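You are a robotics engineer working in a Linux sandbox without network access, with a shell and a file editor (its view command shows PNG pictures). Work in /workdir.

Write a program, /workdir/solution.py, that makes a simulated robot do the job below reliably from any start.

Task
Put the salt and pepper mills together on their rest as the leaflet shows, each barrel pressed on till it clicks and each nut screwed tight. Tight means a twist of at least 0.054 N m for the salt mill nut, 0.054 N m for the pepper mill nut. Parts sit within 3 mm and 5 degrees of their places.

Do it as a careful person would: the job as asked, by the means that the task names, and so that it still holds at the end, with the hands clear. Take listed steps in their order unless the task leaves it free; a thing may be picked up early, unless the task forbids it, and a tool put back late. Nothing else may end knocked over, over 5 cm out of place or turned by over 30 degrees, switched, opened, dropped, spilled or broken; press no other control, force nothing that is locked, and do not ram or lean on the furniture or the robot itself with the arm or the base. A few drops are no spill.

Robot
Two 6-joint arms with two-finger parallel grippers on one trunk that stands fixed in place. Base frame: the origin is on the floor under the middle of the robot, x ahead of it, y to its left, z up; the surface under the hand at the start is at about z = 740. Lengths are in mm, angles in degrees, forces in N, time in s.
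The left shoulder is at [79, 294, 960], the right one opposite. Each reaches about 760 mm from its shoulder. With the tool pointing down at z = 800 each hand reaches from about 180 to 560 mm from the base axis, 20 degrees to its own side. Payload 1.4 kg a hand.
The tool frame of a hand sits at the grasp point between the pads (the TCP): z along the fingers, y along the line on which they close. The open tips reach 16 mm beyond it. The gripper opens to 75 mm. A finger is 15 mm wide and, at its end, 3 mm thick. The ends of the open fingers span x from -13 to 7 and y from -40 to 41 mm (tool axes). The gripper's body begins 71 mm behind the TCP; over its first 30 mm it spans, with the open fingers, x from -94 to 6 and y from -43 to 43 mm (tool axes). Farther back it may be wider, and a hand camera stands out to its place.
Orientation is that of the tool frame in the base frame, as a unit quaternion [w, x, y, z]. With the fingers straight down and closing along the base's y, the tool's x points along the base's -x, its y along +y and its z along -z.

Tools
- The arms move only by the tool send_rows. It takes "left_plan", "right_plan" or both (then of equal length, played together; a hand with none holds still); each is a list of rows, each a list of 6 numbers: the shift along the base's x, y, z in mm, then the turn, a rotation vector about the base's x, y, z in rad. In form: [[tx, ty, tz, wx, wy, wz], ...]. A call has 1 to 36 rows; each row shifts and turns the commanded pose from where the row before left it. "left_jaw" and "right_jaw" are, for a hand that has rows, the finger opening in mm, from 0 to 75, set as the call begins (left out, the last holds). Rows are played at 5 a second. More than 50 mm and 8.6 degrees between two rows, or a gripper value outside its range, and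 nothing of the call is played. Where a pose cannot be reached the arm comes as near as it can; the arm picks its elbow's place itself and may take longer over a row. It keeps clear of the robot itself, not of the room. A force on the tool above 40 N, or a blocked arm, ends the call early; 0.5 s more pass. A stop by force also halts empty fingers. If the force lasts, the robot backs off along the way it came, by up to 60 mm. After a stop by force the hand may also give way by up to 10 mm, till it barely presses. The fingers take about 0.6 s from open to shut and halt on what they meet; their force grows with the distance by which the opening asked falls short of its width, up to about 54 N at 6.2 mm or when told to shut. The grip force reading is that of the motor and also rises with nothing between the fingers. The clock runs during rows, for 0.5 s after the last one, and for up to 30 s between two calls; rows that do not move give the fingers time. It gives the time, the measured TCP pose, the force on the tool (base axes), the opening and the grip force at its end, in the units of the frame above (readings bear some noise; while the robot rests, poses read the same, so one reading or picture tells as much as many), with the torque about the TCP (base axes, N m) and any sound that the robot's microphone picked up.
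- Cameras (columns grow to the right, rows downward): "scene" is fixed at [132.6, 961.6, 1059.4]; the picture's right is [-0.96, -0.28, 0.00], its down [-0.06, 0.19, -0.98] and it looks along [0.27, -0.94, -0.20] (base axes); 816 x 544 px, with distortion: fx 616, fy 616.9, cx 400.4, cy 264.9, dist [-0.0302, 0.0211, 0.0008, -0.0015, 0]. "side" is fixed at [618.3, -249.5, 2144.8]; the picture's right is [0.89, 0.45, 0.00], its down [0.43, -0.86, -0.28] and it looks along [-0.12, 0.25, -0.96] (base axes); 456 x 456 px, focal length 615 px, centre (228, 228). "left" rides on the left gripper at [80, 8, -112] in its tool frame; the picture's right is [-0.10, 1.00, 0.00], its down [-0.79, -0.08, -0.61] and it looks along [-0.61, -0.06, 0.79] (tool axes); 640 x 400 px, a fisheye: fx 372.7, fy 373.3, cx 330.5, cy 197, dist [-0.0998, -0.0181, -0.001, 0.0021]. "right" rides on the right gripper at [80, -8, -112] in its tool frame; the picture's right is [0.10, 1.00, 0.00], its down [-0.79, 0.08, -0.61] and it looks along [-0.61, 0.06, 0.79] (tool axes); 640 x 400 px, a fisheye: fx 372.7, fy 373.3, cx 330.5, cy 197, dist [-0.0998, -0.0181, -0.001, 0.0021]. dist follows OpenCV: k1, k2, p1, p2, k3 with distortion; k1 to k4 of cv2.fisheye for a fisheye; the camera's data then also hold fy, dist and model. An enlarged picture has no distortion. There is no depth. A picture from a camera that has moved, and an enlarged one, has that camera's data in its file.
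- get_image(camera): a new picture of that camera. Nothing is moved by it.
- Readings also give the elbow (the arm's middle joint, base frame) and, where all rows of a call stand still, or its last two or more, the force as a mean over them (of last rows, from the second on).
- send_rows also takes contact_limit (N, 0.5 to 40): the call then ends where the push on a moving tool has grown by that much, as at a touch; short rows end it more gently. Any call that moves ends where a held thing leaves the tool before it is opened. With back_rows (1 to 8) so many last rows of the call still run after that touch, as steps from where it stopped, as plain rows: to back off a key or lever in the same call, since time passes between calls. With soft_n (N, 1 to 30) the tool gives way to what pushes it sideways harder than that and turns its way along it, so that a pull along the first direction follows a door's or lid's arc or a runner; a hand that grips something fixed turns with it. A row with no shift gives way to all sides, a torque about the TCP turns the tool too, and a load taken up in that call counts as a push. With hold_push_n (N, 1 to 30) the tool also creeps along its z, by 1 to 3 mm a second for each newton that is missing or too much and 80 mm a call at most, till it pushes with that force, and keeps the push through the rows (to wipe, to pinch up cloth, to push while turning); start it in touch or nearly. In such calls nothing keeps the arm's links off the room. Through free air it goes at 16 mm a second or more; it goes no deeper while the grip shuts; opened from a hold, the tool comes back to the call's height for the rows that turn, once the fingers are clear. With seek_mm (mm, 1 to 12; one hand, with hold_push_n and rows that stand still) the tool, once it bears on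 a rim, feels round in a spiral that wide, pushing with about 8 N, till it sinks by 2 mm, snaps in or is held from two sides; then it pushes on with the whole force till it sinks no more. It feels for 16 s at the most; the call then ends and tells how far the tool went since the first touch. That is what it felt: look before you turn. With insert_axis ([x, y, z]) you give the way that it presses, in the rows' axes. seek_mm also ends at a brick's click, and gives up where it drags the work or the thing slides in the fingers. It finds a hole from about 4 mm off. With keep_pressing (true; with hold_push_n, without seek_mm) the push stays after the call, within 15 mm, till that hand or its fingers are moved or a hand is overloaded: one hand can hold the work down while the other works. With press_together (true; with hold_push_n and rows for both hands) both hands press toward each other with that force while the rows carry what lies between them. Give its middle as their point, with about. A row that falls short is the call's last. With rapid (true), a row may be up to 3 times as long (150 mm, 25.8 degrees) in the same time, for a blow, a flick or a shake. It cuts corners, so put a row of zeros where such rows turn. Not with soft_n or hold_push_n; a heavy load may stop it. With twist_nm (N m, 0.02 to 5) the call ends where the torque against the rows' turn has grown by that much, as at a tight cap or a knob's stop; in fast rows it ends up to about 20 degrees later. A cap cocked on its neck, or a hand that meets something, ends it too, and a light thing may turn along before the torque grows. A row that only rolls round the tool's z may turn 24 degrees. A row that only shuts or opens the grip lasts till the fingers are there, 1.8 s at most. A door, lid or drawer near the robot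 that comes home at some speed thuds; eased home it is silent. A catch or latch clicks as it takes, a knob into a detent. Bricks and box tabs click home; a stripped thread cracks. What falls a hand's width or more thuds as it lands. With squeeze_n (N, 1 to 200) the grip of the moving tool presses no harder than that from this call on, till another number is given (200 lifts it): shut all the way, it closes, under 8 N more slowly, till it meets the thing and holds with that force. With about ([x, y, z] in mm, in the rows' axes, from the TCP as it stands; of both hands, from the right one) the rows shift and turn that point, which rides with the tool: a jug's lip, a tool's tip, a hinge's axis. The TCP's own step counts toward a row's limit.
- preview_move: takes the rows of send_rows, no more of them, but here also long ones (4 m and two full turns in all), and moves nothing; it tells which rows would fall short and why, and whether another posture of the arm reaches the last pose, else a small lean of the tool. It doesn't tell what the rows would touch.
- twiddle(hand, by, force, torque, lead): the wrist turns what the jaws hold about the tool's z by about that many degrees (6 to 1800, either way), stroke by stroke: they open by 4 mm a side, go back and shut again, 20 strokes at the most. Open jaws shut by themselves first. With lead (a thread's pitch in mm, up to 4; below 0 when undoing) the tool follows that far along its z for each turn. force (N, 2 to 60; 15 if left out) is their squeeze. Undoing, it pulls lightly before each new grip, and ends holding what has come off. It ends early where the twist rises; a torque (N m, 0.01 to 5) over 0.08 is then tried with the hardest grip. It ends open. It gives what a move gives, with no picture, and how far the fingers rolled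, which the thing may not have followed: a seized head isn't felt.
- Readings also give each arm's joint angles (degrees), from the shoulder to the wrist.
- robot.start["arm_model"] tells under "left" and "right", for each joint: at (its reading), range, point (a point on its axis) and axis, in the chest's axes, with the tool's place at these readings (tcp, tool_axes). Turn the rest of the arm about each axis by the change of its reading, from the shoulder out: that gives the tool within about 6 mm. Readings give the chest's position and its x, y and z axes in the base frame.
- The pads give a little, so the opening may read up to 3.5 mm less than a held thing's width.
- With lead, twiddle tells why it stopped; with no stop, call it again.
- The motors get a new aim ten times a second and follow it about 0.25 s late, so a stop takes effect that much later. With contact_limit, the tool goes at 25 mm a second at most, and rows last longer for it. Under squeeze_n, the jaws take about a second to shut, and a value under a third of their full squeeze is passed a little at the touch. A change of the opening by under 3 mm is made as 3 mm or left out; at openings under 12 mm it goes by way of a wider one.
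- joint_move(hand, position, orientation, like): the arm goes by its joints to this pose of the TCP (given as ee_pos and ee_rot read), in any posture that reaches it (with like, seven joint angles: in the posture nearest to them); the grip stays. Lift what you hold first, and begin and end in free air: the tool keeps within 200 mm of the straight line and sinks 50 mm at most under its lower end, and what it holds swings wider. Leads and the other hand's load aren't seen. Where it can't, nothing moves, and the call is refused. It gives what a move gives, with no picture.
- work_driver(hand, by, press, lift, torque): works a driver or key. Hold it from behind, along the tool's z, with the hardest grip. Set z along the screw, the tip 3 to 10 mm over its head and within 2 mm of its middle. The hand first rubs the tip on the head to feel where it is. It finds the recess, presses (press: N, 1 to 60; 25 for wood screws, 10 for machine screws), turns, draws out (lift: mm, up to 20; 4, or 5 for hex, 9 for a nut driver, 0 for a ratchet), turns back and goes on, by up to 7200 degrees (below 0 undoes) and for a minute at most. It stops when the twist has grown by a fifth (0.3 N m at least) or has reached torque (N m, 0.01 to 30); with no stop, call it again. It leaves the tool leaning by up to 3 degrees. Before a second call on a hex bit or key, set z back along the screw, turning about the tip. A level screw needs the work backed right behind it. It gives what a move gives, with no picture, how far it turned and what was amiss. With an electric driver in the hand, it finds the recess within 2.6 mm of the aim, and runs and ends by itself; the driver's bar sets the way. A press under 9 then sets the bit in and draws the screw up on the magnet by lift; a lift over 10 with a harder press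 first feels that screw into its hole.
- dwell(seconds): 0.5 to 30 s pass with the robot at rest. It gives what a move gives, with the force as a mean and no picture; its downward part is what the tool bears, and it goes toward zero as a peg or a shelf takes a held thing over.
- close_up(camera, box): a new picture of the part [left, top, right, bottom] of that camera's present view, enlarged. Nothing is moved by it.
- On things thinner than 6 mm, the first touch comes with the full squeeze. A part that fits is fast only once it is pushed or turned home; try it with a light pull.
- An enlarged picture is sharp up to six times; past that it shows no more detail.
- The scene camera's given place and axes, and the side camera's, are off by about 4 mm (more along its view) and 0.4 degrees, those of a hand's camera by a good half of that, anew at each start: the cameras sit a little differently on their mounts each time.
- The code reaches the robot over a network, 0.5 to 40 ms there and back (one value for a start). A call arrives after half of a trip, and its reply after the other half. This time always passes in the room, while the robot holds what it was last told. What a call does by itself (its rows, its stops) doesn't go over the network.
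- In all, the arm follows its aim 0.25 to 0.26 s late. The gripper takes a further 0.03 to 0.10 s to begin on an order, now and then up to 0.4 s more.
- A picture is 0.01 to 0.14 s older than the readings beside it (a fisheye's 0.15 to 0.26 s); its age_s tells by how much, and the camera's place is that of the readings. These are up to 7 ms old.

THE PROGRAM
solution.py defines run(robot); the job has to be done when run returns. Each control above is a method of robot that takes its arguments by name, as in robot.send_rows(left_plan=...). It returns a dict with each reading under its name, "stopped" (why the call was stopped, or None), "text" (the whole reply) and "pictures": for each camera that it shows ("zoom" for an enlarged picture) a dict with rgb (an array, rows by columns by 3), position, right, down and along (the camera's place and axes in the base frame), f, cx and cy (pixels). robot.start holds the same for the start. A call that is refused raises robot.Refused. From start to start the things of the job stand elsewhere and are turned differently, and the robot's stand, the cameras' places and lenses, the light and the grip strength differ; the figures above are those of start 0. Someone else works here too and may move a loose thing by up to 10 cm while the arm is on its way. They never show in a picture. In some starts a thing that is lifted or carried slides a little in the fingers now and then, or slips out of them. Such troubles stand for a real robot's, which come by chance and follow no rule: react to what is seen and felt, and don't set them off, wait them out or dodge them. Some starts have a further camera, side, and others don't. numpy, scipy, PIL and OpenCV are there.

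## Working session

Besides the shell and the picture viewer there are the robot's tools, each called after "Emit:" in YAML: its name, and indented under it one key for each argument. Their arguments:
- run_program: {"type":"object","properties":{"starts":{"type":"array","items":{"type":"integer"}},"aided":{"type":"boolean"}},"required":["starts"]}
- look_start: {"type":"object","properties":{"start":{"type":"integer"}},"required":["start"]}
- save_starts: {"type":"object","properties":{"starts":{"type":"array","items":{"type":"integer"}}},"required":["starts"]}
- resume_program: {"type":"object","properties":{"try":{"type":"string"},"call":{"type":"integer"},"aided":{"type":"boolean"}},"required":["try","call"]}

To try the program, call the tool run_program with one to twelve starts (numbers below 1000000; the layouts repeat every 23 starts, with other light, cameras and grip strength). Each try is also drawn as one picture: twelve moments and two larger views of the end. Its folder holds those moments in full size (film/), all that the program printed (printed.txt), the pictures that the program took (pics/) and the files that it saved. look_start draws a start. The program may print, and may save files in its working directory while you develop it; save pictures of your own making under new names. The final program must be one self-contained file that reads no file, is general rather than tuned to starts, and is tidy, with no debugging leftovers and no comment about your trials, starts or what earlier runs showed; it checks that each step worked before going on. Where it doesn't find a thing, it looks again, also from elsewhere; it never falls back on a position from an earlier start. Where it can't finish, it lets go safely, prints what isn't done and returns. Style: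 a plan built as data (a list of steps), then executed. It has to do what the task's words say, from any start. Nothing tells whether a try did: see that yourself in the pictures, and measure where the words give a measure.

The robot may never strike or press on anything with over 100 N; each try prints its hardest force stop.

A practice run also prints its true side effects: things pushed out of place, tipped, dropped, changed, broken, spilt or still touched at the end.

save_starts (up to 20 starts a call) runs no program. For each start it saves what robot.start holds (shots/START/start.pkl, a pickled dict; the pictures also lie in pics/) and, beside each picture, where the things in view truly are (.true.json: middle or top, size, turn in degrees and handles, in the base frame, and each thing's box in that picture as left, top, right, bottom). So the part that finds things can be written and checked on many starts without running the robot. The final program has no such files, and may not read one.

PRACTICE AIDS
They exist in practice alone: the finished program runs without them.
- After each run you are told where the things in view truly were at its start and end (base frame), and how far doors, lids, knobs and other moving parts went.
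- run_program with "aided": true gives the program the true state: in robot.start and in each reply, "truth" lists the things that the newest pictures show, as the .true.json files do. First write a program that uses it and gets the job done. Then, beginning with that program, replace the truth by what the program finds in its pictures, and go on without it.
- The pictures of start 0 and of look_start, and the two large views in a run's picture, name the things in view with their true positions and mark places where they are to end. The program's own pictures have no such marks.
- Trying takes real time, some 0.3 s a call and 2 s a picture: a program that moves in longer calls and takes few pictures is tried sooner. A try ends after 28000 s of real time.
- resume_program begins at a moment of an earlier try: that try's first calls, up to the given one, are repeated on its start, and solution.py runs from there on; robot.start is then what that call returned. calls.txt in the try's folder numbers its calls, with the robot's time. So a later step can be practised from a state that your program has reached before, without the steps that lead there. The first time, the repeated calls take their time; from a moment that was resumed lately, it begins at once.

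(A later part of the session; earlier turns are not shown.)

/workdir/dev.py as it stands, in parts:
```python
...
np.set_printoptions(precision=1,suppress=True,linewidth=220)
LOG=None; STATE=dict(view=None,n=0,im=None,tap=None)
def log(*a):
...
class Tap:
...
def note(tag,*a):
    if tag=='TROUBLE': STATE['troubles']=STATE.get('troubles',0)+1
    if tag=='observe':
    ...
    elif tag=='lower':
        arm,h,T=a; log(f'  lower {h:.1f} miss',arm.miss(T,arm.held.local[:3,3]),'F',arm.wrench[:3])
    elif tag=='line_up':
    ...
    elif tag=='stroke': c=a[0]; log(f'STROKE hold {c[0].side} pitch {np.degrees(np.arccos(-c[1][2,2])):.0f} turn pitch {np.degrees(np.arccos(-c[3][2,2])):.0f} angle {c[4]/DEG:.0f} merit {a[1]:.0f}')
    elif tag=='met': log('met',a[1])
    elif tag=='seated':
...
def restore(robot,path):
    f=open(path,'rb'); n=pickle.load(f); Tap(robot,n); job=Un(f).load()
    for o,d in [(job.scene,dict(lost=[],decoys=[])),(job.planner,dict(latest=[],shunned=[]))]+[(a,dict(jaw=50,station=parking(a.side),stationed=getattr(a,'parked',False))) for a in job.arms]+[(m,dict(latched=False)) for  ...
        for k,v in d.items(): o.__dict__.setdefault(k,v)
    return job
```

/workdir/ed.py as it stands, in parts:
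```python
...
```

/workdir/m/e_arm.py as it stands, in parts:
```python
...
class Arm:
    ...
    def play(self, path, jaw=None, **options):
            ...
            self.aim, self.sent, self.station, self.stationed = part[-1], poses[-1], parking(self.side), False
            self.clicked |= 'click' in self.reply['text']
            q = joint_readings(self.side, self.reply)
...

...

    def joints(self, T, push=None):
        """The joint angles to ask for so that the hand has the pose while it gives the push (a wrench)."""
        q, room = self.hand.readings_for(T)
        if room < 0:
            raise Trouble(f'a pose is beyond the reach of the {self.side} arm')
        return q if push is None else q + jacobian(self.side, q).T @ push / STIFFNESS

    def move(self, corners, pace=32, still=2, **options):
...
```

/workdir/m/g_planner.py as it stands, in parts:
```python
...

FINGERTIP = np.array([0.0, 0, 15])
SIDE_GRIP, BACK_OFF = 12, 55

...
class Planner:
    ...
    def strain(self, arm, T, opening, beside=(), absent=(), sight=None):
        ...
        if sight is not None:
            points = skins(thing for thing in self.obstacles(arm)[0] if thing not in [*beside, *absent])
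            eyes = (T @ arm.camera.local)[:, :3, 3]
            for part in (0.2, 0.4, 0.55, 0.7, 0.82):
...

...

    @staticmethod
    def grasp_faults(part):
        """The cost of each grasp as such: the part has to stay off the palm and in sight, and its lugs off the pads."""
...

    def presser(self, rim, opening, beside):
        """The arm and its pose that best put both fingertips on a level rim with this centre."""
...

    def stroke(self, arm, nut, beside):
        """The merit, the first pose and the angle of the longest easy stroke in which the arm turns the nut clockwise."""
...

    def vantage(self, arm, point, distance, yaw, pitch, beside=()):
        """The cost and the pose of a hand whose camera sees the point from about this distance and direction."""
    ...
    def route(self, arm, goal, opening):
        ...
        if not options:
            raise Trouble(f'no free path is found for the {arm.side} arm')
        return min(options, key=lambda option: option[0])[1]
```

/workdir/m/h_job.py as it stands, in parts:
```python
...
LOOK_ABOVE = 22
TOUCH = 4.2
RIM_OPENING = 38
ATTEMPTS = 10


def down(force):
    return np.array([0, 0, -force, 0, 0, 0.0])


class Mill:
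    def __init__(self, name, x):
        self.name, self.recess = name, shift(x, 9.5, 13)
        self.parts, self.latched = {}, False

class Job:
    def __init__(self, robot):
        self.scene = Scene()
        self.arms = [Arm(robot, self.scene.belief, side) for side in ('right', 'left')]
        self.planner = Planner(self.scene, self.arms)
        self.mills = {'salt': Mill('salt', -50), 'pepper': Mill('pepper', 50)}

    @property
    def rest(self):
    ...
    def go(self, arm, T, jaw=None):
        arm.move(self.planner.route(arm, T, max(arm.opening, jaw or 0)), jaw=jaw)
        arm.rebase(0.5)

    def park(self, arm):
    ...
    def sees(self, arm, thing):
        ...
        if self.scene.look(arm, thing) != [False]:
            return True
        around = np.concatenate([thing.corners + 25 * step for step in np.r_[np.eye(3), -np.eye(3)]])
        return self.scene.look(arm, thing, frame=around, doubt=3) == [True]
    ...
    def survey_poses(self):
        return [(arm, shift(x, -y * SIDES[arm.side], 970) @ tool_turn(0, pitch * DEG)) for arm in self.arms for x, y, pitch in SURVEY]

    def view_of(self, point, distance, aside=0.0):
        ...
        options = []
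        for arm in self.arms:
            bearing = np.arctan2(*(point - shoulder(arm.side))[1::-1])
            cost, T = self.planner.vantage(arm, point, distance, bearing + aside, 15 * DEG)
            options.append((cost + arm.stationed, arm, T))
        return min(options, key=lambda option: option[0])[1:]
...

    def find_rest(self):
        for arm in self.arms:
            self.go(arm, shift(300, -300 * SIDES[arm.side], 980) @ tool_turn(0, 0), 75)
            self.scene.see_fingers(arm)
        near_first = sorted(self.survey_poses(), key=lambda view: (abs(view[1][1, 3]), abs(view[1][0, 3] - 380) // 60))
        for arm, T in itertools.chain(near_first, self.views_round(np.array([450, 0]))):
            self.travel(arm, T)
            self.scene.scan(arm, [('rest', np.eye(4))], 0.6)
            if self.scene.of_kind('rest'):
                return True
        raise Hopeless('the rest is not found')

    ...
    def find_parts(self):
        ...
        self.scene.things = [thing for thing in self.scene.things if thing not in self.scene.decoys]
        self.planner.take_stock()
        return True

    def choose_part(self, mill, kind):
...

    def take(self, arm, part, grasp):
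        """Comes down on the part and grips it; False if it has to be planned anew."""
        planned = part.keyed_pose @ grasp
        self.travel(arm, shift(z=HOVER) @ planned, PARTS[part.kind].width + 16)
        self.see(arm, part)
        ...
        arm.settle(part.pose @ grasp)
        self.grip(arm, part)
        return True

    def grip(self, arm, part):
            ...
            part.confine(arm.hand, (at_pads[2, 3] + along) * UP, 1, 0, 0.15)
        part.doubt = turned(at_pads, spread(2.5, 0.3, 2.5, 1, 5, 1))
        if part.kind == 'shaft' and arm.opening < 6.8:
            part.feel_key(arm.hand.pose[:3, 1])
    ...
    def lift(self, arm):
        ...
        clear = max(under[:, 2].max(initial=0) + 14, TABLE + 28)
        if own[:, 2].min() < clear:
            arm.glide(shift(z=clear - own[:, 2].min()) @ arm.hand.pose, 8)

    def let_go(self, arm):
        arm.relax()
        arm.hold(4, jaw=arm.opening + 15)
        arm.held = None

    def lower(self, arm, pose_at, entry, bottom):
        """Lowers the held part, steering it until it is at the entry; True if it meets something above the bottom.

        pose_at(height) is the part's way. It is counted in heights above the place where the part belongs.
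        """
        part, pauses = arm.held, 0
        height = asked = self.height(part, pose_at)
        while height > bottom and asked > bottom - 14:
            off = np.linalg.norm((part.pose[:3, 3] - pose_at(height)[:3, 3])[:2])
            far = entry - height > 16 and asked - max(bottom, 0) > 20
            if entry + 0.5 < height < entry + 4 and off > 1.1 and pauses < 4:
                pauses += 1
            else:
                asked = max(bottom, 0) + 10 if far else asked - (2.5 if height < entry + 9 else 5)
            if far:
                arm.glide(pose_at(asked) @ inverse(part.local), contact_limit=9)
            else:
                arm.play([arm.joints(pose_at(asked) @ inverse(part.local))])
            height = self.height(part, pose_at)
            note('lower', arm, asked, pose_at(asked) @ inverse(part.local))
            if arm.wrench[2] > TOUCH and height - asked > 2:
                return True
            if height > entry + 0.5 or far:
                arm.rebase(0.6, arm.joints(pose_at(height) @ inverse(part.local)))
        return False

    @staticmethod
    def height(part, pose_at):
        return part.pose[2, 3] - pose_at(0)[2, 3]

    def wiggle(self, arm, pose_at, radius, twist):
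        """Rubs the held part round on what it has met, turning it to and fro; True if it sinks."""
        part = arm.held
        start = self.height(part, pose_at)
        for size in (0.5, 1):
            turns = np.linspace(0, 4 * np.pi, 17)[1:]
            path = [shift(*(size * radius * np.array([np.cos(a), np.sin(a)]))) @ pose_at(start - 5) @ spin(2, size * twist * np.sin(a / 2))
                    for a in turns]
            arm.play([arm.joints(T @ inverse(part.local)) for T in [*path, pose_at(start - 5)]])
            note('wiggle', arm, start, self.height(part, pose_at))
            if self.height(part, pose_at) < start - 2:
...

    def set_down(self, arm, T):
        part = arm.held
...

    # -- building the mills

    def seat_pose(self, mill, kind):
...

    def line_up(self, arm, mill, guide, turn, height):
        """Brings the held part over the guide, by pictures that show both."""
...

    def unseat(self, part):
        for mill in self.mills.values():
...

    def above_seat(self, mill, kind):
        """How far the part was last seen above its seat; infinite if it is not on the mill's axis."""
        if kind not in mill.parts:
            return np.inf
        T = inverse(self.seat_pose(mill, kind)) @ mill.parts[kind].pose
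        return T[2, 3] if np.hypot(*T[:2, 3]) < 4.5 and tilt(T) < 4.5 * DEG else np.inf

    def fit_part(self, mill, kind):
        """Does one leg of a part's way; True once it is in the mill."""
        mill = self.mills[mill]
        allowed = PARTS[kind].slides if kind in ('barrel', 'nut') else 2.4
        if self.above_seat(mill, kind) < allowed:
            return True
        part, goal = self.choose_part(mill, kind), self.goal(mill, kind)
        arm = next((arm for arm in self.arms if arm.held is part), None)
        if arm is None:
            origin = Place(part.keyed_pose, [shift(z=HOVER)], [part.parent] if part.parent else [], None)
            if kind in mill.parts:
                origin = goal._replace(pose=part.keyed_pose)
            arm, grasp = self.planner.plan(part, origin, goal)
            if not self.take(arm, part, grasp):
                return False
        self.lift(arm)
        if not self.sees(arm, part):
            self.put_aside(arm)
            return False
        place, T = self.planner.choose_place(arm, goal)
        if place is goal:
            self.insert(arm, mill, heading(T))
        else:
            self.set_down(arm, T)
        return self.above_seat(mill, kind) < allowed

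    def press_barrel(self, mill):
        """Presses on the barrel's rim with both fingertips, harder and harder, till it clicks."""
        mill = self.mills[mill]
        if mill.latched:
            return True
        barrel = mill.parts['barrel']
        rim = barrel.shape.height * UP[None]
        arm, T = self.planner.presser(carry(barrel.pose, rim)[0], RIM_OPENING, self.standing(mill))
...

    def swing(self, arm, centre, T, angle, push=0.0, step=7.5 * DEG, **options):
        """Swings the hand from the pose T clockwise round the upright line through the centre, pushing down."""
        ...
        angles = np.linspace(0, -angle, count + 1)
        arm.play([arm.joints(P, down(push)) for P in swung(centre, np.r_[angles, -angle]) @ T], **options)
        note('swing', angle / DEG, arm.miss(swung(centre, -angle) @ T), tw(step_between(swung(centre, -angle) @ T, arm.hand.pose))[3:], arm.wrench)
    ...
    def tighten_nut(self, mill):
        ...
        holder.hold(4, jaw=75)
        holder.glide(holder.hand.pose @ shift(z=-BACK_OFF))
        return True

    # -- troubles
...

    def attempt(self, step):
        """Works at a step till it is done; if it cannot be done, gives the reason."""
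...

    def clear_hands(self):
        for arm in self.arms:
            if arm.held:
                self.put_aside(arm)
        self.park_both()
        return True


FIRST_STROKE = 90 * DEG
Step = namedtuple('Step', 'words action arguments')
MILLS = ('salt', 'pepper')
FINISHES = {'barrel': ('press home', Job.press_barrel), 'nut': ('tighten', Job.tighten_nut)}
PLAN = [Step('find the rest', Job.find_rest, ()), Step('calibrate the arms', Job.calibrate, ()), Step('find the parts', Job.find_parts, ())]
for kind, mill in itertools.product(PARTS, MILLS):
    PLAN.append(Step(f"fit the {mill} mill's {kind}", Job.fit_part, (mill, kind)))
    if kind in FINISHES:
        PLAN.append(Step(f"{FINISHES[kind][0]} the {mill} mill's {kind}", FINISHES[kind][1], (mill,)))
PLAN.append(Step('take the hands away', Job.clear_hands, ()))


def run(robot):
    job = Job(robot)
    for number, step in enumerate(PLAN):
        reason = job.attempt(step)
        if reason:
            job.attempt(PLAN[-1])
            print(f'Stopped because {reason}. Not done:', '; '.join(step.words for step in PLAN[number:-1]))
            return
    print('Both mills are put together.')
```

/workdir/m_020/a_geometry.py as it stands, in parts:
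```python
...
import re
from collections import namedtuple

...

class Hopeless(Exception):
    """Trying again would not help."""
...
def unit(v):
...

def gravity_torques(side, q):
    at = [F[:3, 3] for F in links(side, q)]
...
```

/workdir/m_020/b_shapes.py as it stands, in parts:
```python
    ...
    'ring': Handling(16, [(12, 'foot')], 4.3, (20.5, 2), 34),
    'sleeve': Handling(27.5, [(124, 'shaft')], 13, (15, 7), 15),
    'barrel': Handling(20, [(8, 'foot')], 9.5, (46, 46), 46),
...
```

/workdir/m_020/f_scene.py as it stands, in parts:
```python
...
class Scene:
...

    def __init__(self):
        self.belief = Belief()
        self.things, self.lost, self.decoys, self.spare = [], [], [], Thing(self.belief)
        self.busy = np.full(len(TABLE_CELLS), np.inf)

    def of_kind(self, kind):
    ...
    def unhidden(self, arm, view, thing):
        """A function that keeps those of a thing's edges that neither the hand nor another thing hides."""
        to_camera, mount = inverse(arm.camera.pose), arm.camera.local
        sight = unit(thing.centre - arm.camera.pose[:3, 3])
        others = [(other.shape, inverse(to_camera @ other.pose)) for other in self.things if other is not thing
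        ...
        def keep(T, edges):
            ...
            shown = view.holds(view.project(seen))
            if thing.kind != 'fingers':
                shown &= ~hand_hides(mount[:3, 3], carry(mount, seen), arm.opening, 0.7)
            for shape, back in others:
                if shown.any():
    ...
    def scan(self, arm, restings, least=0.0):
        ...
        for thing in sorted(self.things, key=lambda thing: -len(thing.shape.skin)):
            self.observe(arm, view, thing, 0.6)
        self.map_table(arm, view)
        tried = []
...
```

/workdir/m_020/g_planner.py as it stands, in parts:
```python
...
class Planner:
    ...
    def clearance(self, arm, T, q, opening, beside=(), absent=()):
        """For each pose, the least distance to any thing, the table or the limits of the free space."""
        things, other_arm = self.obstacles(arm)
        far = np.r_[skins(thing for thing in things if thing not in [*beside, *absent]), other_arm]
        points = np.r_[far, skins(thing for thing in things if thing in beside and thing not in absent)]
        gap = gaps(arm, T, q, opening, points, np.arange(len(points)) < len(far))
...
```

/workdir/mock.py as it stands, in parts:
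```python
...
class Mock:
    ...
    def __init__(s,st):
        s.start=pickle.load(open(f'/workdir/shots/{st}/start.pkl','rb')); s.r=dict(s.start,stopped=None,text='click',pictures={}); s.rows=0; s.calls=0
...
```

```bash
cd /workdir; cp -r m m_021; cat > p1.py <<'EOF'
from ed import *
# arm
sub('m/e_arm.py',"self.clicked |= 'click' in self.reply['text']","self.clicked |= bool(re.search('heard.*(click|snap)', self.reply['text']))")
sub('m/e_arm.py','''    def joints(self, T, push=None):
        """The joint angles to ask for so that the hand has the pose while it gives the push (a wrench)."""
        q, room = self.hand.readings_for(T)
        if room < 0:
            raise Trouble(f'a pose is beyond the reach of the {self.side} arm')
        return q if push is None else q + jacobian(self.side, q).T @ push / STIFFNESS
''','''    def reaches(self, T):
        return self.hand.readings_for(T)[1] > 2 * DEG

    def joints(self, T, push=0.0, point=GRIP_POINT):
        """The joint angles to ask for so that the hand has the pose while it pushes straight down at the point."""
        q, room = self.hand.readings_for(T)
        if room < 0:
            raise Trouble(f'a pose is beyond the reach of the {self.side} arm')
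        return q - push * rises(self.side, q, point) / STIFFNESS if push else q
''')
sub('m/a_geometry.py','''def gravity_torques(side, q):''','''def rises(side, q, point):
    """How fast each joint raises a point of the hand."""
    return (adjoint(shift(*-carry(forward(side, q), point[None])[0])) @ joint_twists(side, q))[2]


def gravity_torques(side, q):''')
# shapes
sub('m/b_shapes.py',"[(124, 'shaft')], 13,","[(124, 'shaft')], 35,")
# scene
sub('m/f_scene.py','''    def __init__(self):
        self.belief = Belief()
''','''    def __init__(self, belief, arms):
        self.belief, self.arms = belief, arms
''')
sub('m/f_scene.py','''that neither the hand nor another thing hides."""
        to_camera, mount = inverse(arm.camera.pose), arm.camera.local
''','''that neither a hand nor another thing hides."""
        to_camera = inverse(arm.camera.pose)
        hands = [(other, inverse(to_camera @ other.hand.pose)) for other in self.arms if thing.kind != 'fingers'
                 and (other is arm or np.linalg.norm(other.hand.pose[:3, 3] - thing.centre) < 200)]
''')
sub('m/f_scene.py','''            if thing.kind != 'fingers':
                shown &= ~hand_hides(mount[:3, 3], carry(mount, seen), arm.opening, 0.7)
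''','''            for other, back in hands:
                shown &= ~hand_hides(back[:3, 3], carry(back, seen), other.opening, 0.7 if other is arm else 1.2)
''')
sub('m/f_scene.py',"            self.observe(arm, view, thing, 0.6)\n","            self.observe(arm, view, thing, 0.6, doubt=int(not thing.shape.round))\n")
# planner
sub('m/g_planner.py','''FINGERTIP = np.array([0.0, 0, 15])
SIDE_GRIP, BACK_OFF = 12, 55''','''BARREL_GRIP, SIDE_GRIP, BACK_OFF = 79, 12, 55''')
sub('m/g_planner.py','''            points = skins(thing for thing in self.obstacles(arm)[0] if thing not in [*beside, *absent])
''','''            things, other_arm = self.obstacles(arm)
            points = np.r_[skins(thing for thing in things if thing not in [*beside, *absent]), other_arm]
''')
cut('m/g_planner.py','    def presser(','    def stroke(','''    def presser(self, barrel, upright, beside):
        """The arm and the grasp, by the barrel's top, that give way least when they push it down."""
        options = shift(z=BARREL_GRIP) @ tool_turn(*grid(BEARINGS[0], np.arange(-6, 55, 6) * DEG).T)
        best = (np.inf, None, None)
        for arm in self.arms:
            places = (upright, barrel.pose, shift(z=HOVER) @ barrel.pose)
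            costs = np.max([self.strain(arm, T @ options, 75, beside, sight=barrel.centre) for T in places], axis=0)
            for k in np.flatnonzero(np.isfinite(costs)):
                give = (rises(arm.side, arm.hand.readings_for(upright @ options[k])[0], GRIP_POINT) ** 2 / STIFFNESS).sum()
                best = min(best, (costs[k] + 3 * give, arm, options[k]), key=lambda option: option[0])
        if best[1] is None:
            raise Trouble('no hand reaches the top of the barrel')
        return best[1:]

''')
cut('m/g_planner.py','    def vantage(','    @staticmethod\n    def way_up','''    def vantage(self, arm, point, distance, yaw, pitch, across=None):
        """The cost and the pose of a hand whose camera sees the point from about this distance and direction.

        With across, another camera's line of sight, it looks across that line rather than along the yaw.
        """
        options = grid(np.arange(-125, 126, 12.5) * DEG, np.arange(-18, 55, 8) * DEG, distance + np.array([0, 50, 110, 180]))
        ahead = arm.camera.local[:3, 3] + options[:, 2:] * [-np.sin(23 * DEG), 0, np.cos(23 * DEG)]
        T = shift(*point) @ tool_turn(options[:, 0], options[:, 1]) @ shift(*-ahead.T)
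        cost = (((options - [yaw, pitch, distance]) / [25 * DEG if across is None else np.pi, 15 * DEG, 70]) ** 2).sum(1)
        if across is not None:
            cost += (unit(point - (T @ arm.camera.local)[:, :3, 3]) @ unit(across) / 0.35) ** 2
        cost += self.strain(arm, T, 75, sight=point)
        able = np.isfinite(cost)
        if able.any():
            cost[able] += short_of(self.clearance(arm, T[able], arm.hand.readings_for(T[able])[0], 75), 30 if across is None else 48, 8)
        return cost.min(), T[cost.argmin()]

''')
# job
J='m/h_job.py'
sub(J,'''TOUCH = 4.2
RIM_OPENING = 38
ATTEMPTS = 10


def down(force):
    return np.array([0, 0, -force, 0, 0, 0.0])
''','''LAG, TOUCH = 3.5, 3.0
ATTEMPTS = 10
''')
sub(J,"self.parts, self.latched = {}, False","self.parts, self.latched, self.tight = {}, False, False")
sub(J,'''        self.scene = Scene()
        self.arms = [Arm(robot, self.scene.belief, side) for side in ('right', 'left')]
''','''        belief = Belief()
        self.arms = [Arm(robot, belief, side) for side in ('right', 'left')]
        self.scene = Scene(belief, self.arms)
''')
sub(J,'''Mill('pepper', 50)}
''','''Mill('pepper', 50)}
        self.calibrated = self.stocked = False
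''')
sub(J,'''        arm.move(self.planner.route(arm, T, max(arm.opening, jaw or 0)), jaw=jaw)
        arm.rebase(0.5)
''','''        """Goes to the pose, and only there sets the fingers."""
        new_jaw = jaw is not None and abs(min(jaw, 75) - arm.jaw) > 1
        arm.move(self.planner.route(arm, T, arm.opening), still=0 if new_jaw else 2)
        if new_jaw:
            arm.hold(3, jaw=jaw)
        arm.rebase(0.5)
''')
sub(J,'''        return [(arm, shift(x, -y * SIDES[arm.side], 970) @ tool_turn(0, pitch * DEG)) for arm in self.arms for x, y, pitch in SURVEY]
''','''        views = []
        for arm, (x, y, pitch) in itertools.product(self.arms, SURVEY):
            poses = shift(np.arange(x, 250, -15), -y * SIDES[arm.side], 970) @ tool_turn(0, pitch * DEG)
            views.append((arm, poses[arm.reaches(poses).argmax()]))
        return views
''')
sub(J,'''            if self.scene.of_kind('rest'):
                return True
''','''            if self.has_rest():
                return
''')
sub(J,'''    def find_rest(self):''','''    def has_rest(self):
        return bool(self.scene.of_kind('rest'))

    def find_rest(self):''')
sub(J,'''            self.scene.see_fingers(arm)
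        return True
''','''            self.scene.see_fingers(arm)
        self.calibrated = True
''')
sub(J,'''        self.planner.take_stock()
        return True
''','''        self.planner.take_stock()
        self.stocked = True
''')
sub(J,'''        self.grip(arm, part)
        return True
''','''        return True
''')
sub(J,'''    def take(self, arm, part, grasp):
        """Comes down on the part and grips it; False if it has to be planned anew."""
        planned = part.keyed_pose @ grasp
''','''    def come_down_on(self, arm, part, grasp):
        """Puts the open fingers round the part; False if that has to be planned anew."""
        planned = part.keyed_pose @ grasp
''')
sub(J,"PARTS[part.kind].width + 16)","PARTS[part.kind].width + (22 if part.kind == 'barrel' else 16))")
sub(J,'''        part.doubt = turned(at_pads, spread(2.5, 0.3, 2.5, 1, 5, 1))
''','''        part.doubt = turned(at_pads, spread(2.5, 0.3, 2.5, 1, 5, 1)) + spread(0, 0, 10 * (part.kind == 'shaft'), 0, 0, 0)
''')
sub(J,'''        if own[:, 2].min() < clear:
            arm.glide(shift(z=clear - own[:, 2].min()) @ arm.hand.pose, 8)
''','''        if own[:, 2].min() < clear:
            T = shift(z=clear - own[:, 2].min()) @ arm.hand.pose
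            if arm.reaches(T):
                arm.glide(T, 8)
            else:
                arm.move(self.planner.way_up(arm, arm.hand.pose, T[2, 3], 0), 8)
''')
cut(J,'    def lower(','    def set_down(','''    def lower(self, arm, pose_at, entry, bottom):
        """Lowers the held part, steering it until it is at the entry; True if it meets something above the bottom.

        pose_at(height) is the part's way. It is counted in heights above the place where the part belongs.
        Where the part stays behind, the hand pushes rather than asks for more, since a soft arm would stray sideways.
        """
        part, pauses, push = arm.held, 0, 0.0
        height = asked = self.height(part, pose_at)
        while height > bottom:
            off = np.linalg.norm((part.pose[:3, 3] - pose_at(height)[:3, 3])[:2])
            far = entry - height > 16 and asked - max(bottom, 0) > 20 and not push
            if push:
                asked = height - LAG
            elif entry + 0.5 < height < entry + 4 and off > 1.1 and pauses < 4:
                pauses += 1
            else:
                asked = max(bottom, 0) + 10 if far else min(asked, height + 1) - (2.5 if height < entry + 9 else 5)
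            if far:
                arm.glide(pose_at(asked) @ inverse(part.local), contact_limit=9)
            else:
                arm.play([arm.joints(pose_at(asked) @ inverse(part.local), push, part.local[:3, 3])])
            before, height = height, self.height(part, pose_at)
            note('lower', arm, asked, pose_at(asked) @ inverse(part.local), push)
            if push >= TOUCH and before - height < 1:
                return True
            if height - asked > LAG - bool(push) and before - height < 1:
                push += 1
            else:
                if (height > entry + 0.5 or far) and not push:
                    arm.rebase(0.6, arm.joints(pose_at(height) @ inverse(part.local)))
                push = 0.0
        return False

    @staticmethod
    def height(part, pose_at):
        return part.pose[2, 3] - pose_at(0)[2, 3]

    def wiggle(self, arm, pose_at, twist):
        """Rubs the held part round on what it has met, turning it to and fro; True if it sinks."""
        part = arm.held
        start = self.height(part, pose_at)
        for size in (0.4, 0.7, 1):
            turns = np.linspace(0, 4 * np.pi, 17)[1:]
            path = [shift(*(5.5 * size * np.array([np.cos(a), np.sin(a)]))) @ pose_at(start - 2) @ spin(2, size * twist * np.sin(a / 2))
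                    for a in turns]
            arm.play([arm.joints(T @ inverse(part.local), 1.5, part.local[:3, 3]) for T in [*path, pose_at(start - 2)]])
            note('wiggle', arm, start, self.height(part, pose_at))
            if self.height(part, pose_at) < start - 2:
                return True
        return False

''')
cut(J,'    def line_up(','    def unseat(','''    def watchers(self, arm, point):
        """Brings the idle hand to where it sees the point from the side of the working one, if it can."""
        idle = next(other for other in self.arms if other is not arm)
        bearing = np.arctan2(*(point - shoulder(idle.side))[1::-1])
        cost, T = self.planner.vantage(idle, point, 300, bearing, 40 * DEG, across=point - arm.camera.pose[:3, 3])
        note('watch', idle, cost, T, point, arm)
        if cost > 40:
            return []
        try:
            self.go(idle, T, 75)
        except NoPath:
            return []
        return [idle]

    def line_up(self, arm, watchers, mill, guide, turn, height):
        """Brings the held part over the guide, by pictures that show both."""
        part, below = arm.held, self.rest if guide == 'rest' else mill.parts[guide]
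        for _ in range(3):
            around = carry(part.pose, box_corners((-28, -28, -42), (28, 28, min(55, part.shape.height))))
            answers = [self.scene.look(eye, part, below, frame=around) for eye in [arm, *watchers]]
            for thing, seen in zip((part, below), zip(*answers)):
                if False in seen and True not in seen:
                    self.see(arm, thing)
            T = self.on_axis(mill, part, guide, turn, height) @ inverse(part.local)
            note('line_up', arm, T, part)
            miss = step_between(T @ part.local, part.pose)
            if np.linalg.norm(miss[:2]) < 2.5 and np.linalg.norm(miss[3:]) < 3 * DEG:
                return
            arm.glide(T, 4)
            arm.rebase(0.6)

    def insert(self, arm, mill, turn):
        part = arm.held
        entries, slides = PARTS[part.kind].entries, PARTS[part.kind].slides
        top = self.approach(part.kind)
        self.travel(arm, self.on_axis(mill, part, entries[0][1], turn, top + 6) @ inverse(part.local))
        if part.kind == 'foot':
            self.see(arm, self.rest)
        if part.kind in ('ring', 'barrel'):
            self.line_up(arm, [], mill, 'shaft', turn, top)
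            arm.glide(self.on_axis(mill, part, 'foot', turn, entries[0][0] + 16) @ inverse(part.local), contact_limit=9)
            arm.rebase(0.6)
        watchers = self.watchers(arm, part.pose[:3, 3] - 10 * UP)
        arm.clicked = False
        for (entry, guide), (next_entry, next_guide) in itertools.pairwise([*entries, (None, None)]):
            height = max(self.height(part, lambda _: self.seat_pose(mill, part.kind)), entry + 9)
            self.line_up(arm, watchers, mill, guide, turn, min(top, height))

            def pose_at(height):
                return self.on_axis(mill, part, guide, turn, height)

            bottom = next_entry + 11 if next_guide else slides - 2.5 if part.kind == 'sleeve' else -1
            while self.lower(arm, pose_at, entry, bottom) and self.height(part, pose_at) > slides:
                on_loose_shaft = guide == 'shaft' and 'collar' not in mill.parts and self.height(part, pose_at) > entry - 5
                if on_loose_shaft or not self.wiggle(arm, pose_at, {'ring': 8 * DEG, 'head': 20 * DEG}.get(part.kind, 0)):
                    raise Trouble(f'the {part.kind} is held up {self.height(part, pose_at):.0f} mm above its seat')
        note('met', arm, self.height(part, pose_at))
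        if part.kind == 'nut':
            self.swing(arm, part.pose[:3, 3], arm.hand.pose, FIRST_STROKE, 3)
        mill.latched |= part.kind == 'barrel' and arm.clicked
        height = self.height(part, pose_at) if part.kind in ('barrel', 'nut') else 0.0
        self.let_go(arm)
        self.seat(mill, part, max(height, 0))
        arm.glide(shift(z=22) @ arm.hand.pose)
        if True not in [self.scene.look(eye, part)[0] for eye in [*watchers, arm]]:
            self.see(arm, part)
        note('seated', self, mill, part)

    def seat(self, mill, part, height=0.0):
        """From now on the part is taken to be in the mill, at this height above its seat."""
        base = mill.parts.get('foot', self.rest)
        local = mill.recess if base is self.rest else shift(z=PARTS[part.kind].seat + height)
        local = local @ spin(2, heading(inverse(base.pose @ local) @ part.pose))
        play = 0.6 if base is self.rest else 0.3
        lean = 0.8 if part.kind == 'shaft' else 4 if part.kind == 'barrel' and not mill.latched else 2
        part.reset(base, local, spread(play, play, 0.5 + bool(height), 0.4, 0.4, 0))
        part.doubt = spread(play + 0.3, play + 0.3, 2 if part.kind == 'shaft' else 4, lean, lean, 0)
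        mill.parts[part.kind] = part

''')
cut(J,'    def above_seat(','    def swing(','''    def above_seat(self, mill, kind):
        """How far the part was last seen above its seat; infinite if it is not on the mill's axis."""
        if kind not in mill.parts:
            return np.inf
        T = inverse(self.seat_pose(mill, kind)) @ mill.parts[kind].pose
        return T[2, 3] if np.hypot(*T[:2, 3]) < 4.5 and tilt(T) < (12 if kind == 'barrel' else 4.5) * DEG else np.inf

    def is_fitted(self, mill, kind):
        """Whether the part was seen in its place, or the next one has gone on over it."""
        mill, kinds = self.mills[mill], list(PARTS)
        covered = kind in mill.parts and any(later in mill.parts for later in kinds[kinds.index(kind) + 1:])
        return covered or self.above_seat(mill, kind) < (PARTS[kind].slides if kind in ('barrel', 'nut') else 2.4)

    def fit_part(self, mill, kind):
        """Does one leg of a part's way: to the mill, or to a stop where it is taken anew."""
        mill = self.mills[mill]
        part, goal = self.choose_part(mill, kind), self.goal(mill, kind)
        self.empty_hands(but=part)
        arm = next((arm for arm in self.arms if arm.held), None)
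        if arm is None:
            origin = Place(part.keyed_pose, [shift(z=HOVER)], [part.parent] if part.parent else [], None)
            if kind in mill.parts:
                origin = goal._replace(pose=part.keyed_pose)
            arm, grasp = self.planner.plan(part, origin, goal)
            if not self.come_down_on(arm, part, grasp):
                return
            self.grip(arm, part)
        self.lift(arm)
        if not self.sees(arm, part):
            return self.put_aside(arm)
        place, T = self.planner.choose_place(arm, goal)
        if place is goal:
            self.insert(arm, mill, heading(T))
        else:
            self.set_down(arm, T)

    def press_barrel(self, mill):
        """Grips the barrel by its top, sets it upright and pushes it down, harder and harder, till it clicks."""
        mill = self.mills[mill]
        barrel = mill.parts['barrel']
        self.empty_hands()

        def upright():
            return self.on_axis(mill, barrel, 'foot', heading(barrel.pose), max(self.above_seat(mill, 'barrel'), 0))

        arm, grasp = self.planner.presser(barrel, upright(), self.standing(mill))
        if not self.come_down_on(arm, barrel, grasp) or not self.is_fitted(mill.name, 'barrel'):
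            return
        arm.hold(6, jaw=0, squeeze_n=200)
        if not 44 < arm.opening < 54:
            raise Trouble('the top of the barrel is not between the fingers')
        T = upright() @ inverse(barrel.pose) @ arm.hand.pose
        arm.glide(T, 3)
        arm.clicked = False
        for push in range(2, 33, 2):
            arm.play([arm.joints(T, push, np.zeros(3))])
            note('press', push, arm.miss(T), tw(step_between(T, arm.hand.pose))[3:], arm.wrench, 'lag', np.linalg.norm((arm.sent - arm.hand.pose)[:3, 3]).round())
            if arm.clicked or np.linalg.norm(arm.miss(T)) > 14:
                break
        self.let_go(arm)
        mill.latched = arm.clicked
        self.seat(mill, barrel)
        arm.glide(shift(z=HOVER) @ arm.hand.pose)
        self.see(arm, barrel)
        note('seated', self, mill, barrel)

''')
sub(J,"arm.joints(P, down(push))","arm.joints(P, push)")
sub(J,'''        holder.glide(holder.hand.pose @ shift(z=-BACK_OFF))
        return True
''','''        holder.glide(holder.hand.pose @ shift(z=-BACK_OFF))
        mill.tight = True
''')
sub(J,'''        for arm in self.arms:
            if arm.held and (afresh or self.scene.lost):
                self.put_aside(arm)
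''','''        if afresh or self.scene.lost:
            self.empty_hands()
''')
sub(J,'''    # -- building the mills
''','''    def empty_hands(self, but=None):
        for arm in self.arms:
            if arm.held not in (None, but):
                self.put_aside(arm)

    # -- building the mills
''')
cut(J,'    def attempt(',None,'''    def clear_hands(self):
        self.empty_hands()
        self.park_both()

    def undone(self, plan):
        return [step for step in plan if not step.check(self, *step.arguments)]

    def work(self, plan):
        """Works at the first step that is not done, till all are; if one cannot be done, gives the reason."""
        tries, troubles, troubled, reason = Counter(), Counter(), False, None
        while self.undone(plan):
            step = self.undone(plan)[0]
            note('step', self, step, tries[step])
            if not tries[step]:
                reason, self.planner.shunned = 'it did not come out right', []
            tries[step] += 1
            if tries[step] > ATTEMPTS:
                return reason
            try:
                if troubled:
                    self.recover(afresh=troubles[step] % 3 == 2)
                    troubled = False
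                    step = self.undone(plan)[0]
                step.action(self, *step.arguments)
            except Hopeless as end:
                return str(end)
            except Trouble as trouble:
                note('TROUBLE', trouble)
                self.planner.shun_latest()
                reason, troubled = str(trouble), True
                troubles[step] += 1


FIRST_STROKE = 90 * DEG
Step = namedtuple('Step', 'words action check arguments')
FINISHES = {'barrel': ('press home', Job.press_barrel, lambda job, mill: job.mills[mill].latched),
            'nut': ('tighten', Job.tighten_nut, lambda job, mill: job.mills[mill].tight)}
PLAN = [Step('find the rest', Job.find_rest, Job.has_rest, ()),
        Step('calibrate the arms', Job.calibrate, lambda job: job.calibrated, ()),
        Step('find the parts', Job.find_parts, lambda job: job.stocked, ())]
for kind, mill in itertools.product(PARTS, ('salt', 'pepper')):
    PLAN.append(Step(f"fit the {mill} mill's {kind}", Job.fit_part, Job.is_fitted, (mill, kind)))
    if kind in FINISHES:
        verb, action, check = FINISHES[kind]
        PLAN.append(Step(f"{verb} the {mill} mill's {kind}", action, check, (mill,)))
PLAN.append(Step('take the hands away', Job.clear_hands, lambda job: all(arm.stationed and not arm.held for arm in job.arms), ()))


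def run(robot):
    job = Job(robot)
    reason = job.work(PLAN)
    if reason:
        job.work(PLAN[-1:])
        print(f'Stopped because {reason}. Not done:', '; '.join(step.words for step in job.undone(PLAN)))
    else:
        print('Both mills are put together.')
''')
sub('m/a_geometry.py','from collections import namedtuple','from collections import Counter, namedtuple')
sub('m/a_geometry.py','''class Hopeless(''','''class NoPath(Trouble):
    """An arm has no free way to a pose, and has not moved."""


class Hopeless(''')
sub('m/g_planner.py',"raise Trouble(f'no free path","raise NoPath(f'no free path")
# dev
sub('dev.py',"arm,h,T=a; log(f'  lower {h:.1f} miss'","arm,h,T,push=a; log(f'  lower {h:.1f} p{push:.0f} miss'")
sub('dev.py',"    elif tag=='met':","""    elif tag=='watch':
        idle,cost,T,point,arm=a; s1=point-(T@idle.camera.local)[:3,3]; s2=point-arm.camera.pose[:3,3]
        log(f'WATCH cost {cost:.1f} dist {np.linalg.norm(s1):.0f} from vertical {np.degrees(np.arccos(-unit(s1)[2])):.0f} own {np.degrees(np.arccos(-unit(s2)[2])):.0f} apart {np.degrees(np.arccos(unit(s1)@unit(s2))):.0f}')
    elif tag=='step':
        job,step,tries=a; k=PLAN.index(step)
        if not tries: checkpoint(job,k)
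        if not tries or STATE.get('k')!=k: log('=====',k,step.words,f'clock {STATE["tap"].clock:.0f} real {time.time()-T0:.0f} cpu {time.process_time():.0f}')
        STATE['k']=k
        if time.time()-T0>STATE.get('limit',1e9): raise Hopeless('time is up')
    elif tag=='met':""")
sub('dev.py',"LOG=None;","T0=time.time(); LOG=None;")
cut('dev.py',"    for o,d in [(job.scene,","    return job",'')
cut('x4.py','def run(robot):',None,'''def run(robot):
    V=STATE['variant']=int(abs(robot.start['left_ee_pos'][0]*10+robot.start['right_ee_pos'][1]*10))%12; STATE['limit']=3000
    job=Job(Tap(robot)); mill='pepper' if V%4==3 else 'salt'; log('VARIANT',V,mill)
    try:
        reason=job.work([step for step in PLAN if not step.arguments or step.arguments[0]==mill])
        log('END',reason); print('FAIL' if reason else 'DONE',STATE['k'],reason)
    except Exception as e:
        log(traceback.format_exc()[-1200:]); print('CRASH',STATE['k'],repr(e))
    print(V,mill,f'real {time.time()-T0:.0f}',STATE['tap'].n,'calls; troubles',STATE.get('troubles',0))
''')
sub('mock.py',"text='click'","text='heard: snap'")
sub('mock.py',"""        for step in m.PLAN[3:]:
            r=job.attempt(step)
            if r: out.append('FAIL '+step.words); break
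""","""        r=job.work(m.PLAN[3:])
        if r: out.append('FAIL '+r)
""")
sub('mock.py',"            if tag=='TROUBLE':","""            if tag=='watch':
                idle,cost,T,point,arm=a; s1=point-(T@idle.camera.local)[:3,3]; s2=point-arm.camera.pose[:3,3]; out.append(f'w{cost:.0f},{np.degrees(np.arccos(m.unit(s1)@m.unit(s2))):.0f}')
            if tag=='step' and 'press' in a[1].words: robot.width=50
            if tag=='TROUBLE':""")
EOF
python3 p1.py && python3 build.py x4.py 30 && OMP_NUM_THREADS=1 python3 mock.py 0,9 v; grep -h "heard" runs/021*/log.txt | cut -c1-150 | sed -E 's/^\[[0-9]+\]//' | sort | uniq -c | sort -rn | head
```

```text
2387 lines
0 26s 491c foo:r18/0 w0,91 foo:l18/0 w2,96 sha:r24/0 w1,83 sha:r30/0 w1,83 rin:l54/7 w1,81 rin:r50/17 w2,91 sle:l30/1 w0,85 sle:l36/1 w0,87 bar:l78/4 w1,98 bar:r51/2 w1,101 col:l30/0 w0,85 col:r54/3 w0,94 hea:l12/1 w0,82 hea:l6/1 w0,87 nut:l12/2 w2,75 [hold r84 turn 6 220 m9] nut:r6/2 w0,94 [hold l84 turn 12 220 m10]
9 26s 504c foo:l18/0 w0,84 foo:l24/0 w4,64 sha:r42/2 w1,82 sha:l30/0 w1,86 rin:l54/6 w0,88 rin:l51/9 w0,84 sle:r48/2 w0,84 sle:l36/1 w0,85 bar:l108/9 STOP bar:l60/2 w0,88 bar:l57/9 w1,87 col:l18/0 w1,81 col:l36/0 w1,76 hea:l18/1 w2,68 hea:l36/1 w0,85 nut:l51/5 w4,58 [hold r90 turn 18 120 m10] nut:l45/4 w6,47 [hold r84 turn 42 60 m-0]
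      3  !! send_rows None heard: snap
```

```bash
cd /workdir; cat > p2.py <<'EOF'
from ed import *
J='m/h_job.py'
cut(J,"        arm.clicked = False\n        for push in range","    def swing(",'''        arm.clicked = False
        try:
            for push in range(2, 33, 2):
                arm.play([arm.joints(T, push, np.zeros(3))])
                note('press', push, arm.miss(T), tw(step_between(T, arm.hand.pose))[3:], arm.wrench, 'lag', np.linalg.norm((arm.sent - arm.hand.pose)[:3, 3]).round())
                if arm.clicked or np.linalg.norm(arm.miss(T)) > 14:
                    break
        finally:
            mill.latched = arm.clicked
            self.seat(mill, barrel, 0 if mill.latched else max(self.above_seat(mill, 'barrel'), 0))
        self.let_go(arm)
        arm.glide(shift(z=HOVER) @ arm.hand.pose)
        self.see(arm, barrel)
        mill.latched = self.above_seat(mill, 'barrel') < (3.5 if arm.clicked else 2)
        note('seated', self, mill, barrel)

''')
sub(J,"0 if mill.latched else max(self.above_seat(mill, 'barrel'), 0))","0 if mill.latched else np.clip(self.above_seat(mill, 'barrel'), 0, 8))")
sub(J,"heading(barrel.pose), max(self.above_seat(mill, 'barrel'), 0))","heading(barrel.pose), self.above_seat(mill, 'barrel'))")
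EOF
python3 p2.py && python3 build.py x4.py 30 && OMP_NUM_THREADS=1 python3 mock.py 4 v
```

```text
2390 lines
4 24s 493c foo:r18/0 w1,86 foo:l30/0 w0,83 sha:r24/0 w1,84 sha:r24/0 w1,85 rin:l-42/3 w5,70 rin:l54/6 w2,86 sle:r36/1 w0,81 sle:r36/1 w0,83 bar:l-42/2 w1,72 bar:r63/2 w1,79 col:l30/0 w0,85 col:r36/0 w0,82 hea:r24/1 w0,89 hea:r36/1 w0,83 nut:r24/2 w0,87 [hold l90 turn 36 130 m8] nut:r36/3 w0,93 [hold l90 turn 12 110 m8]
```

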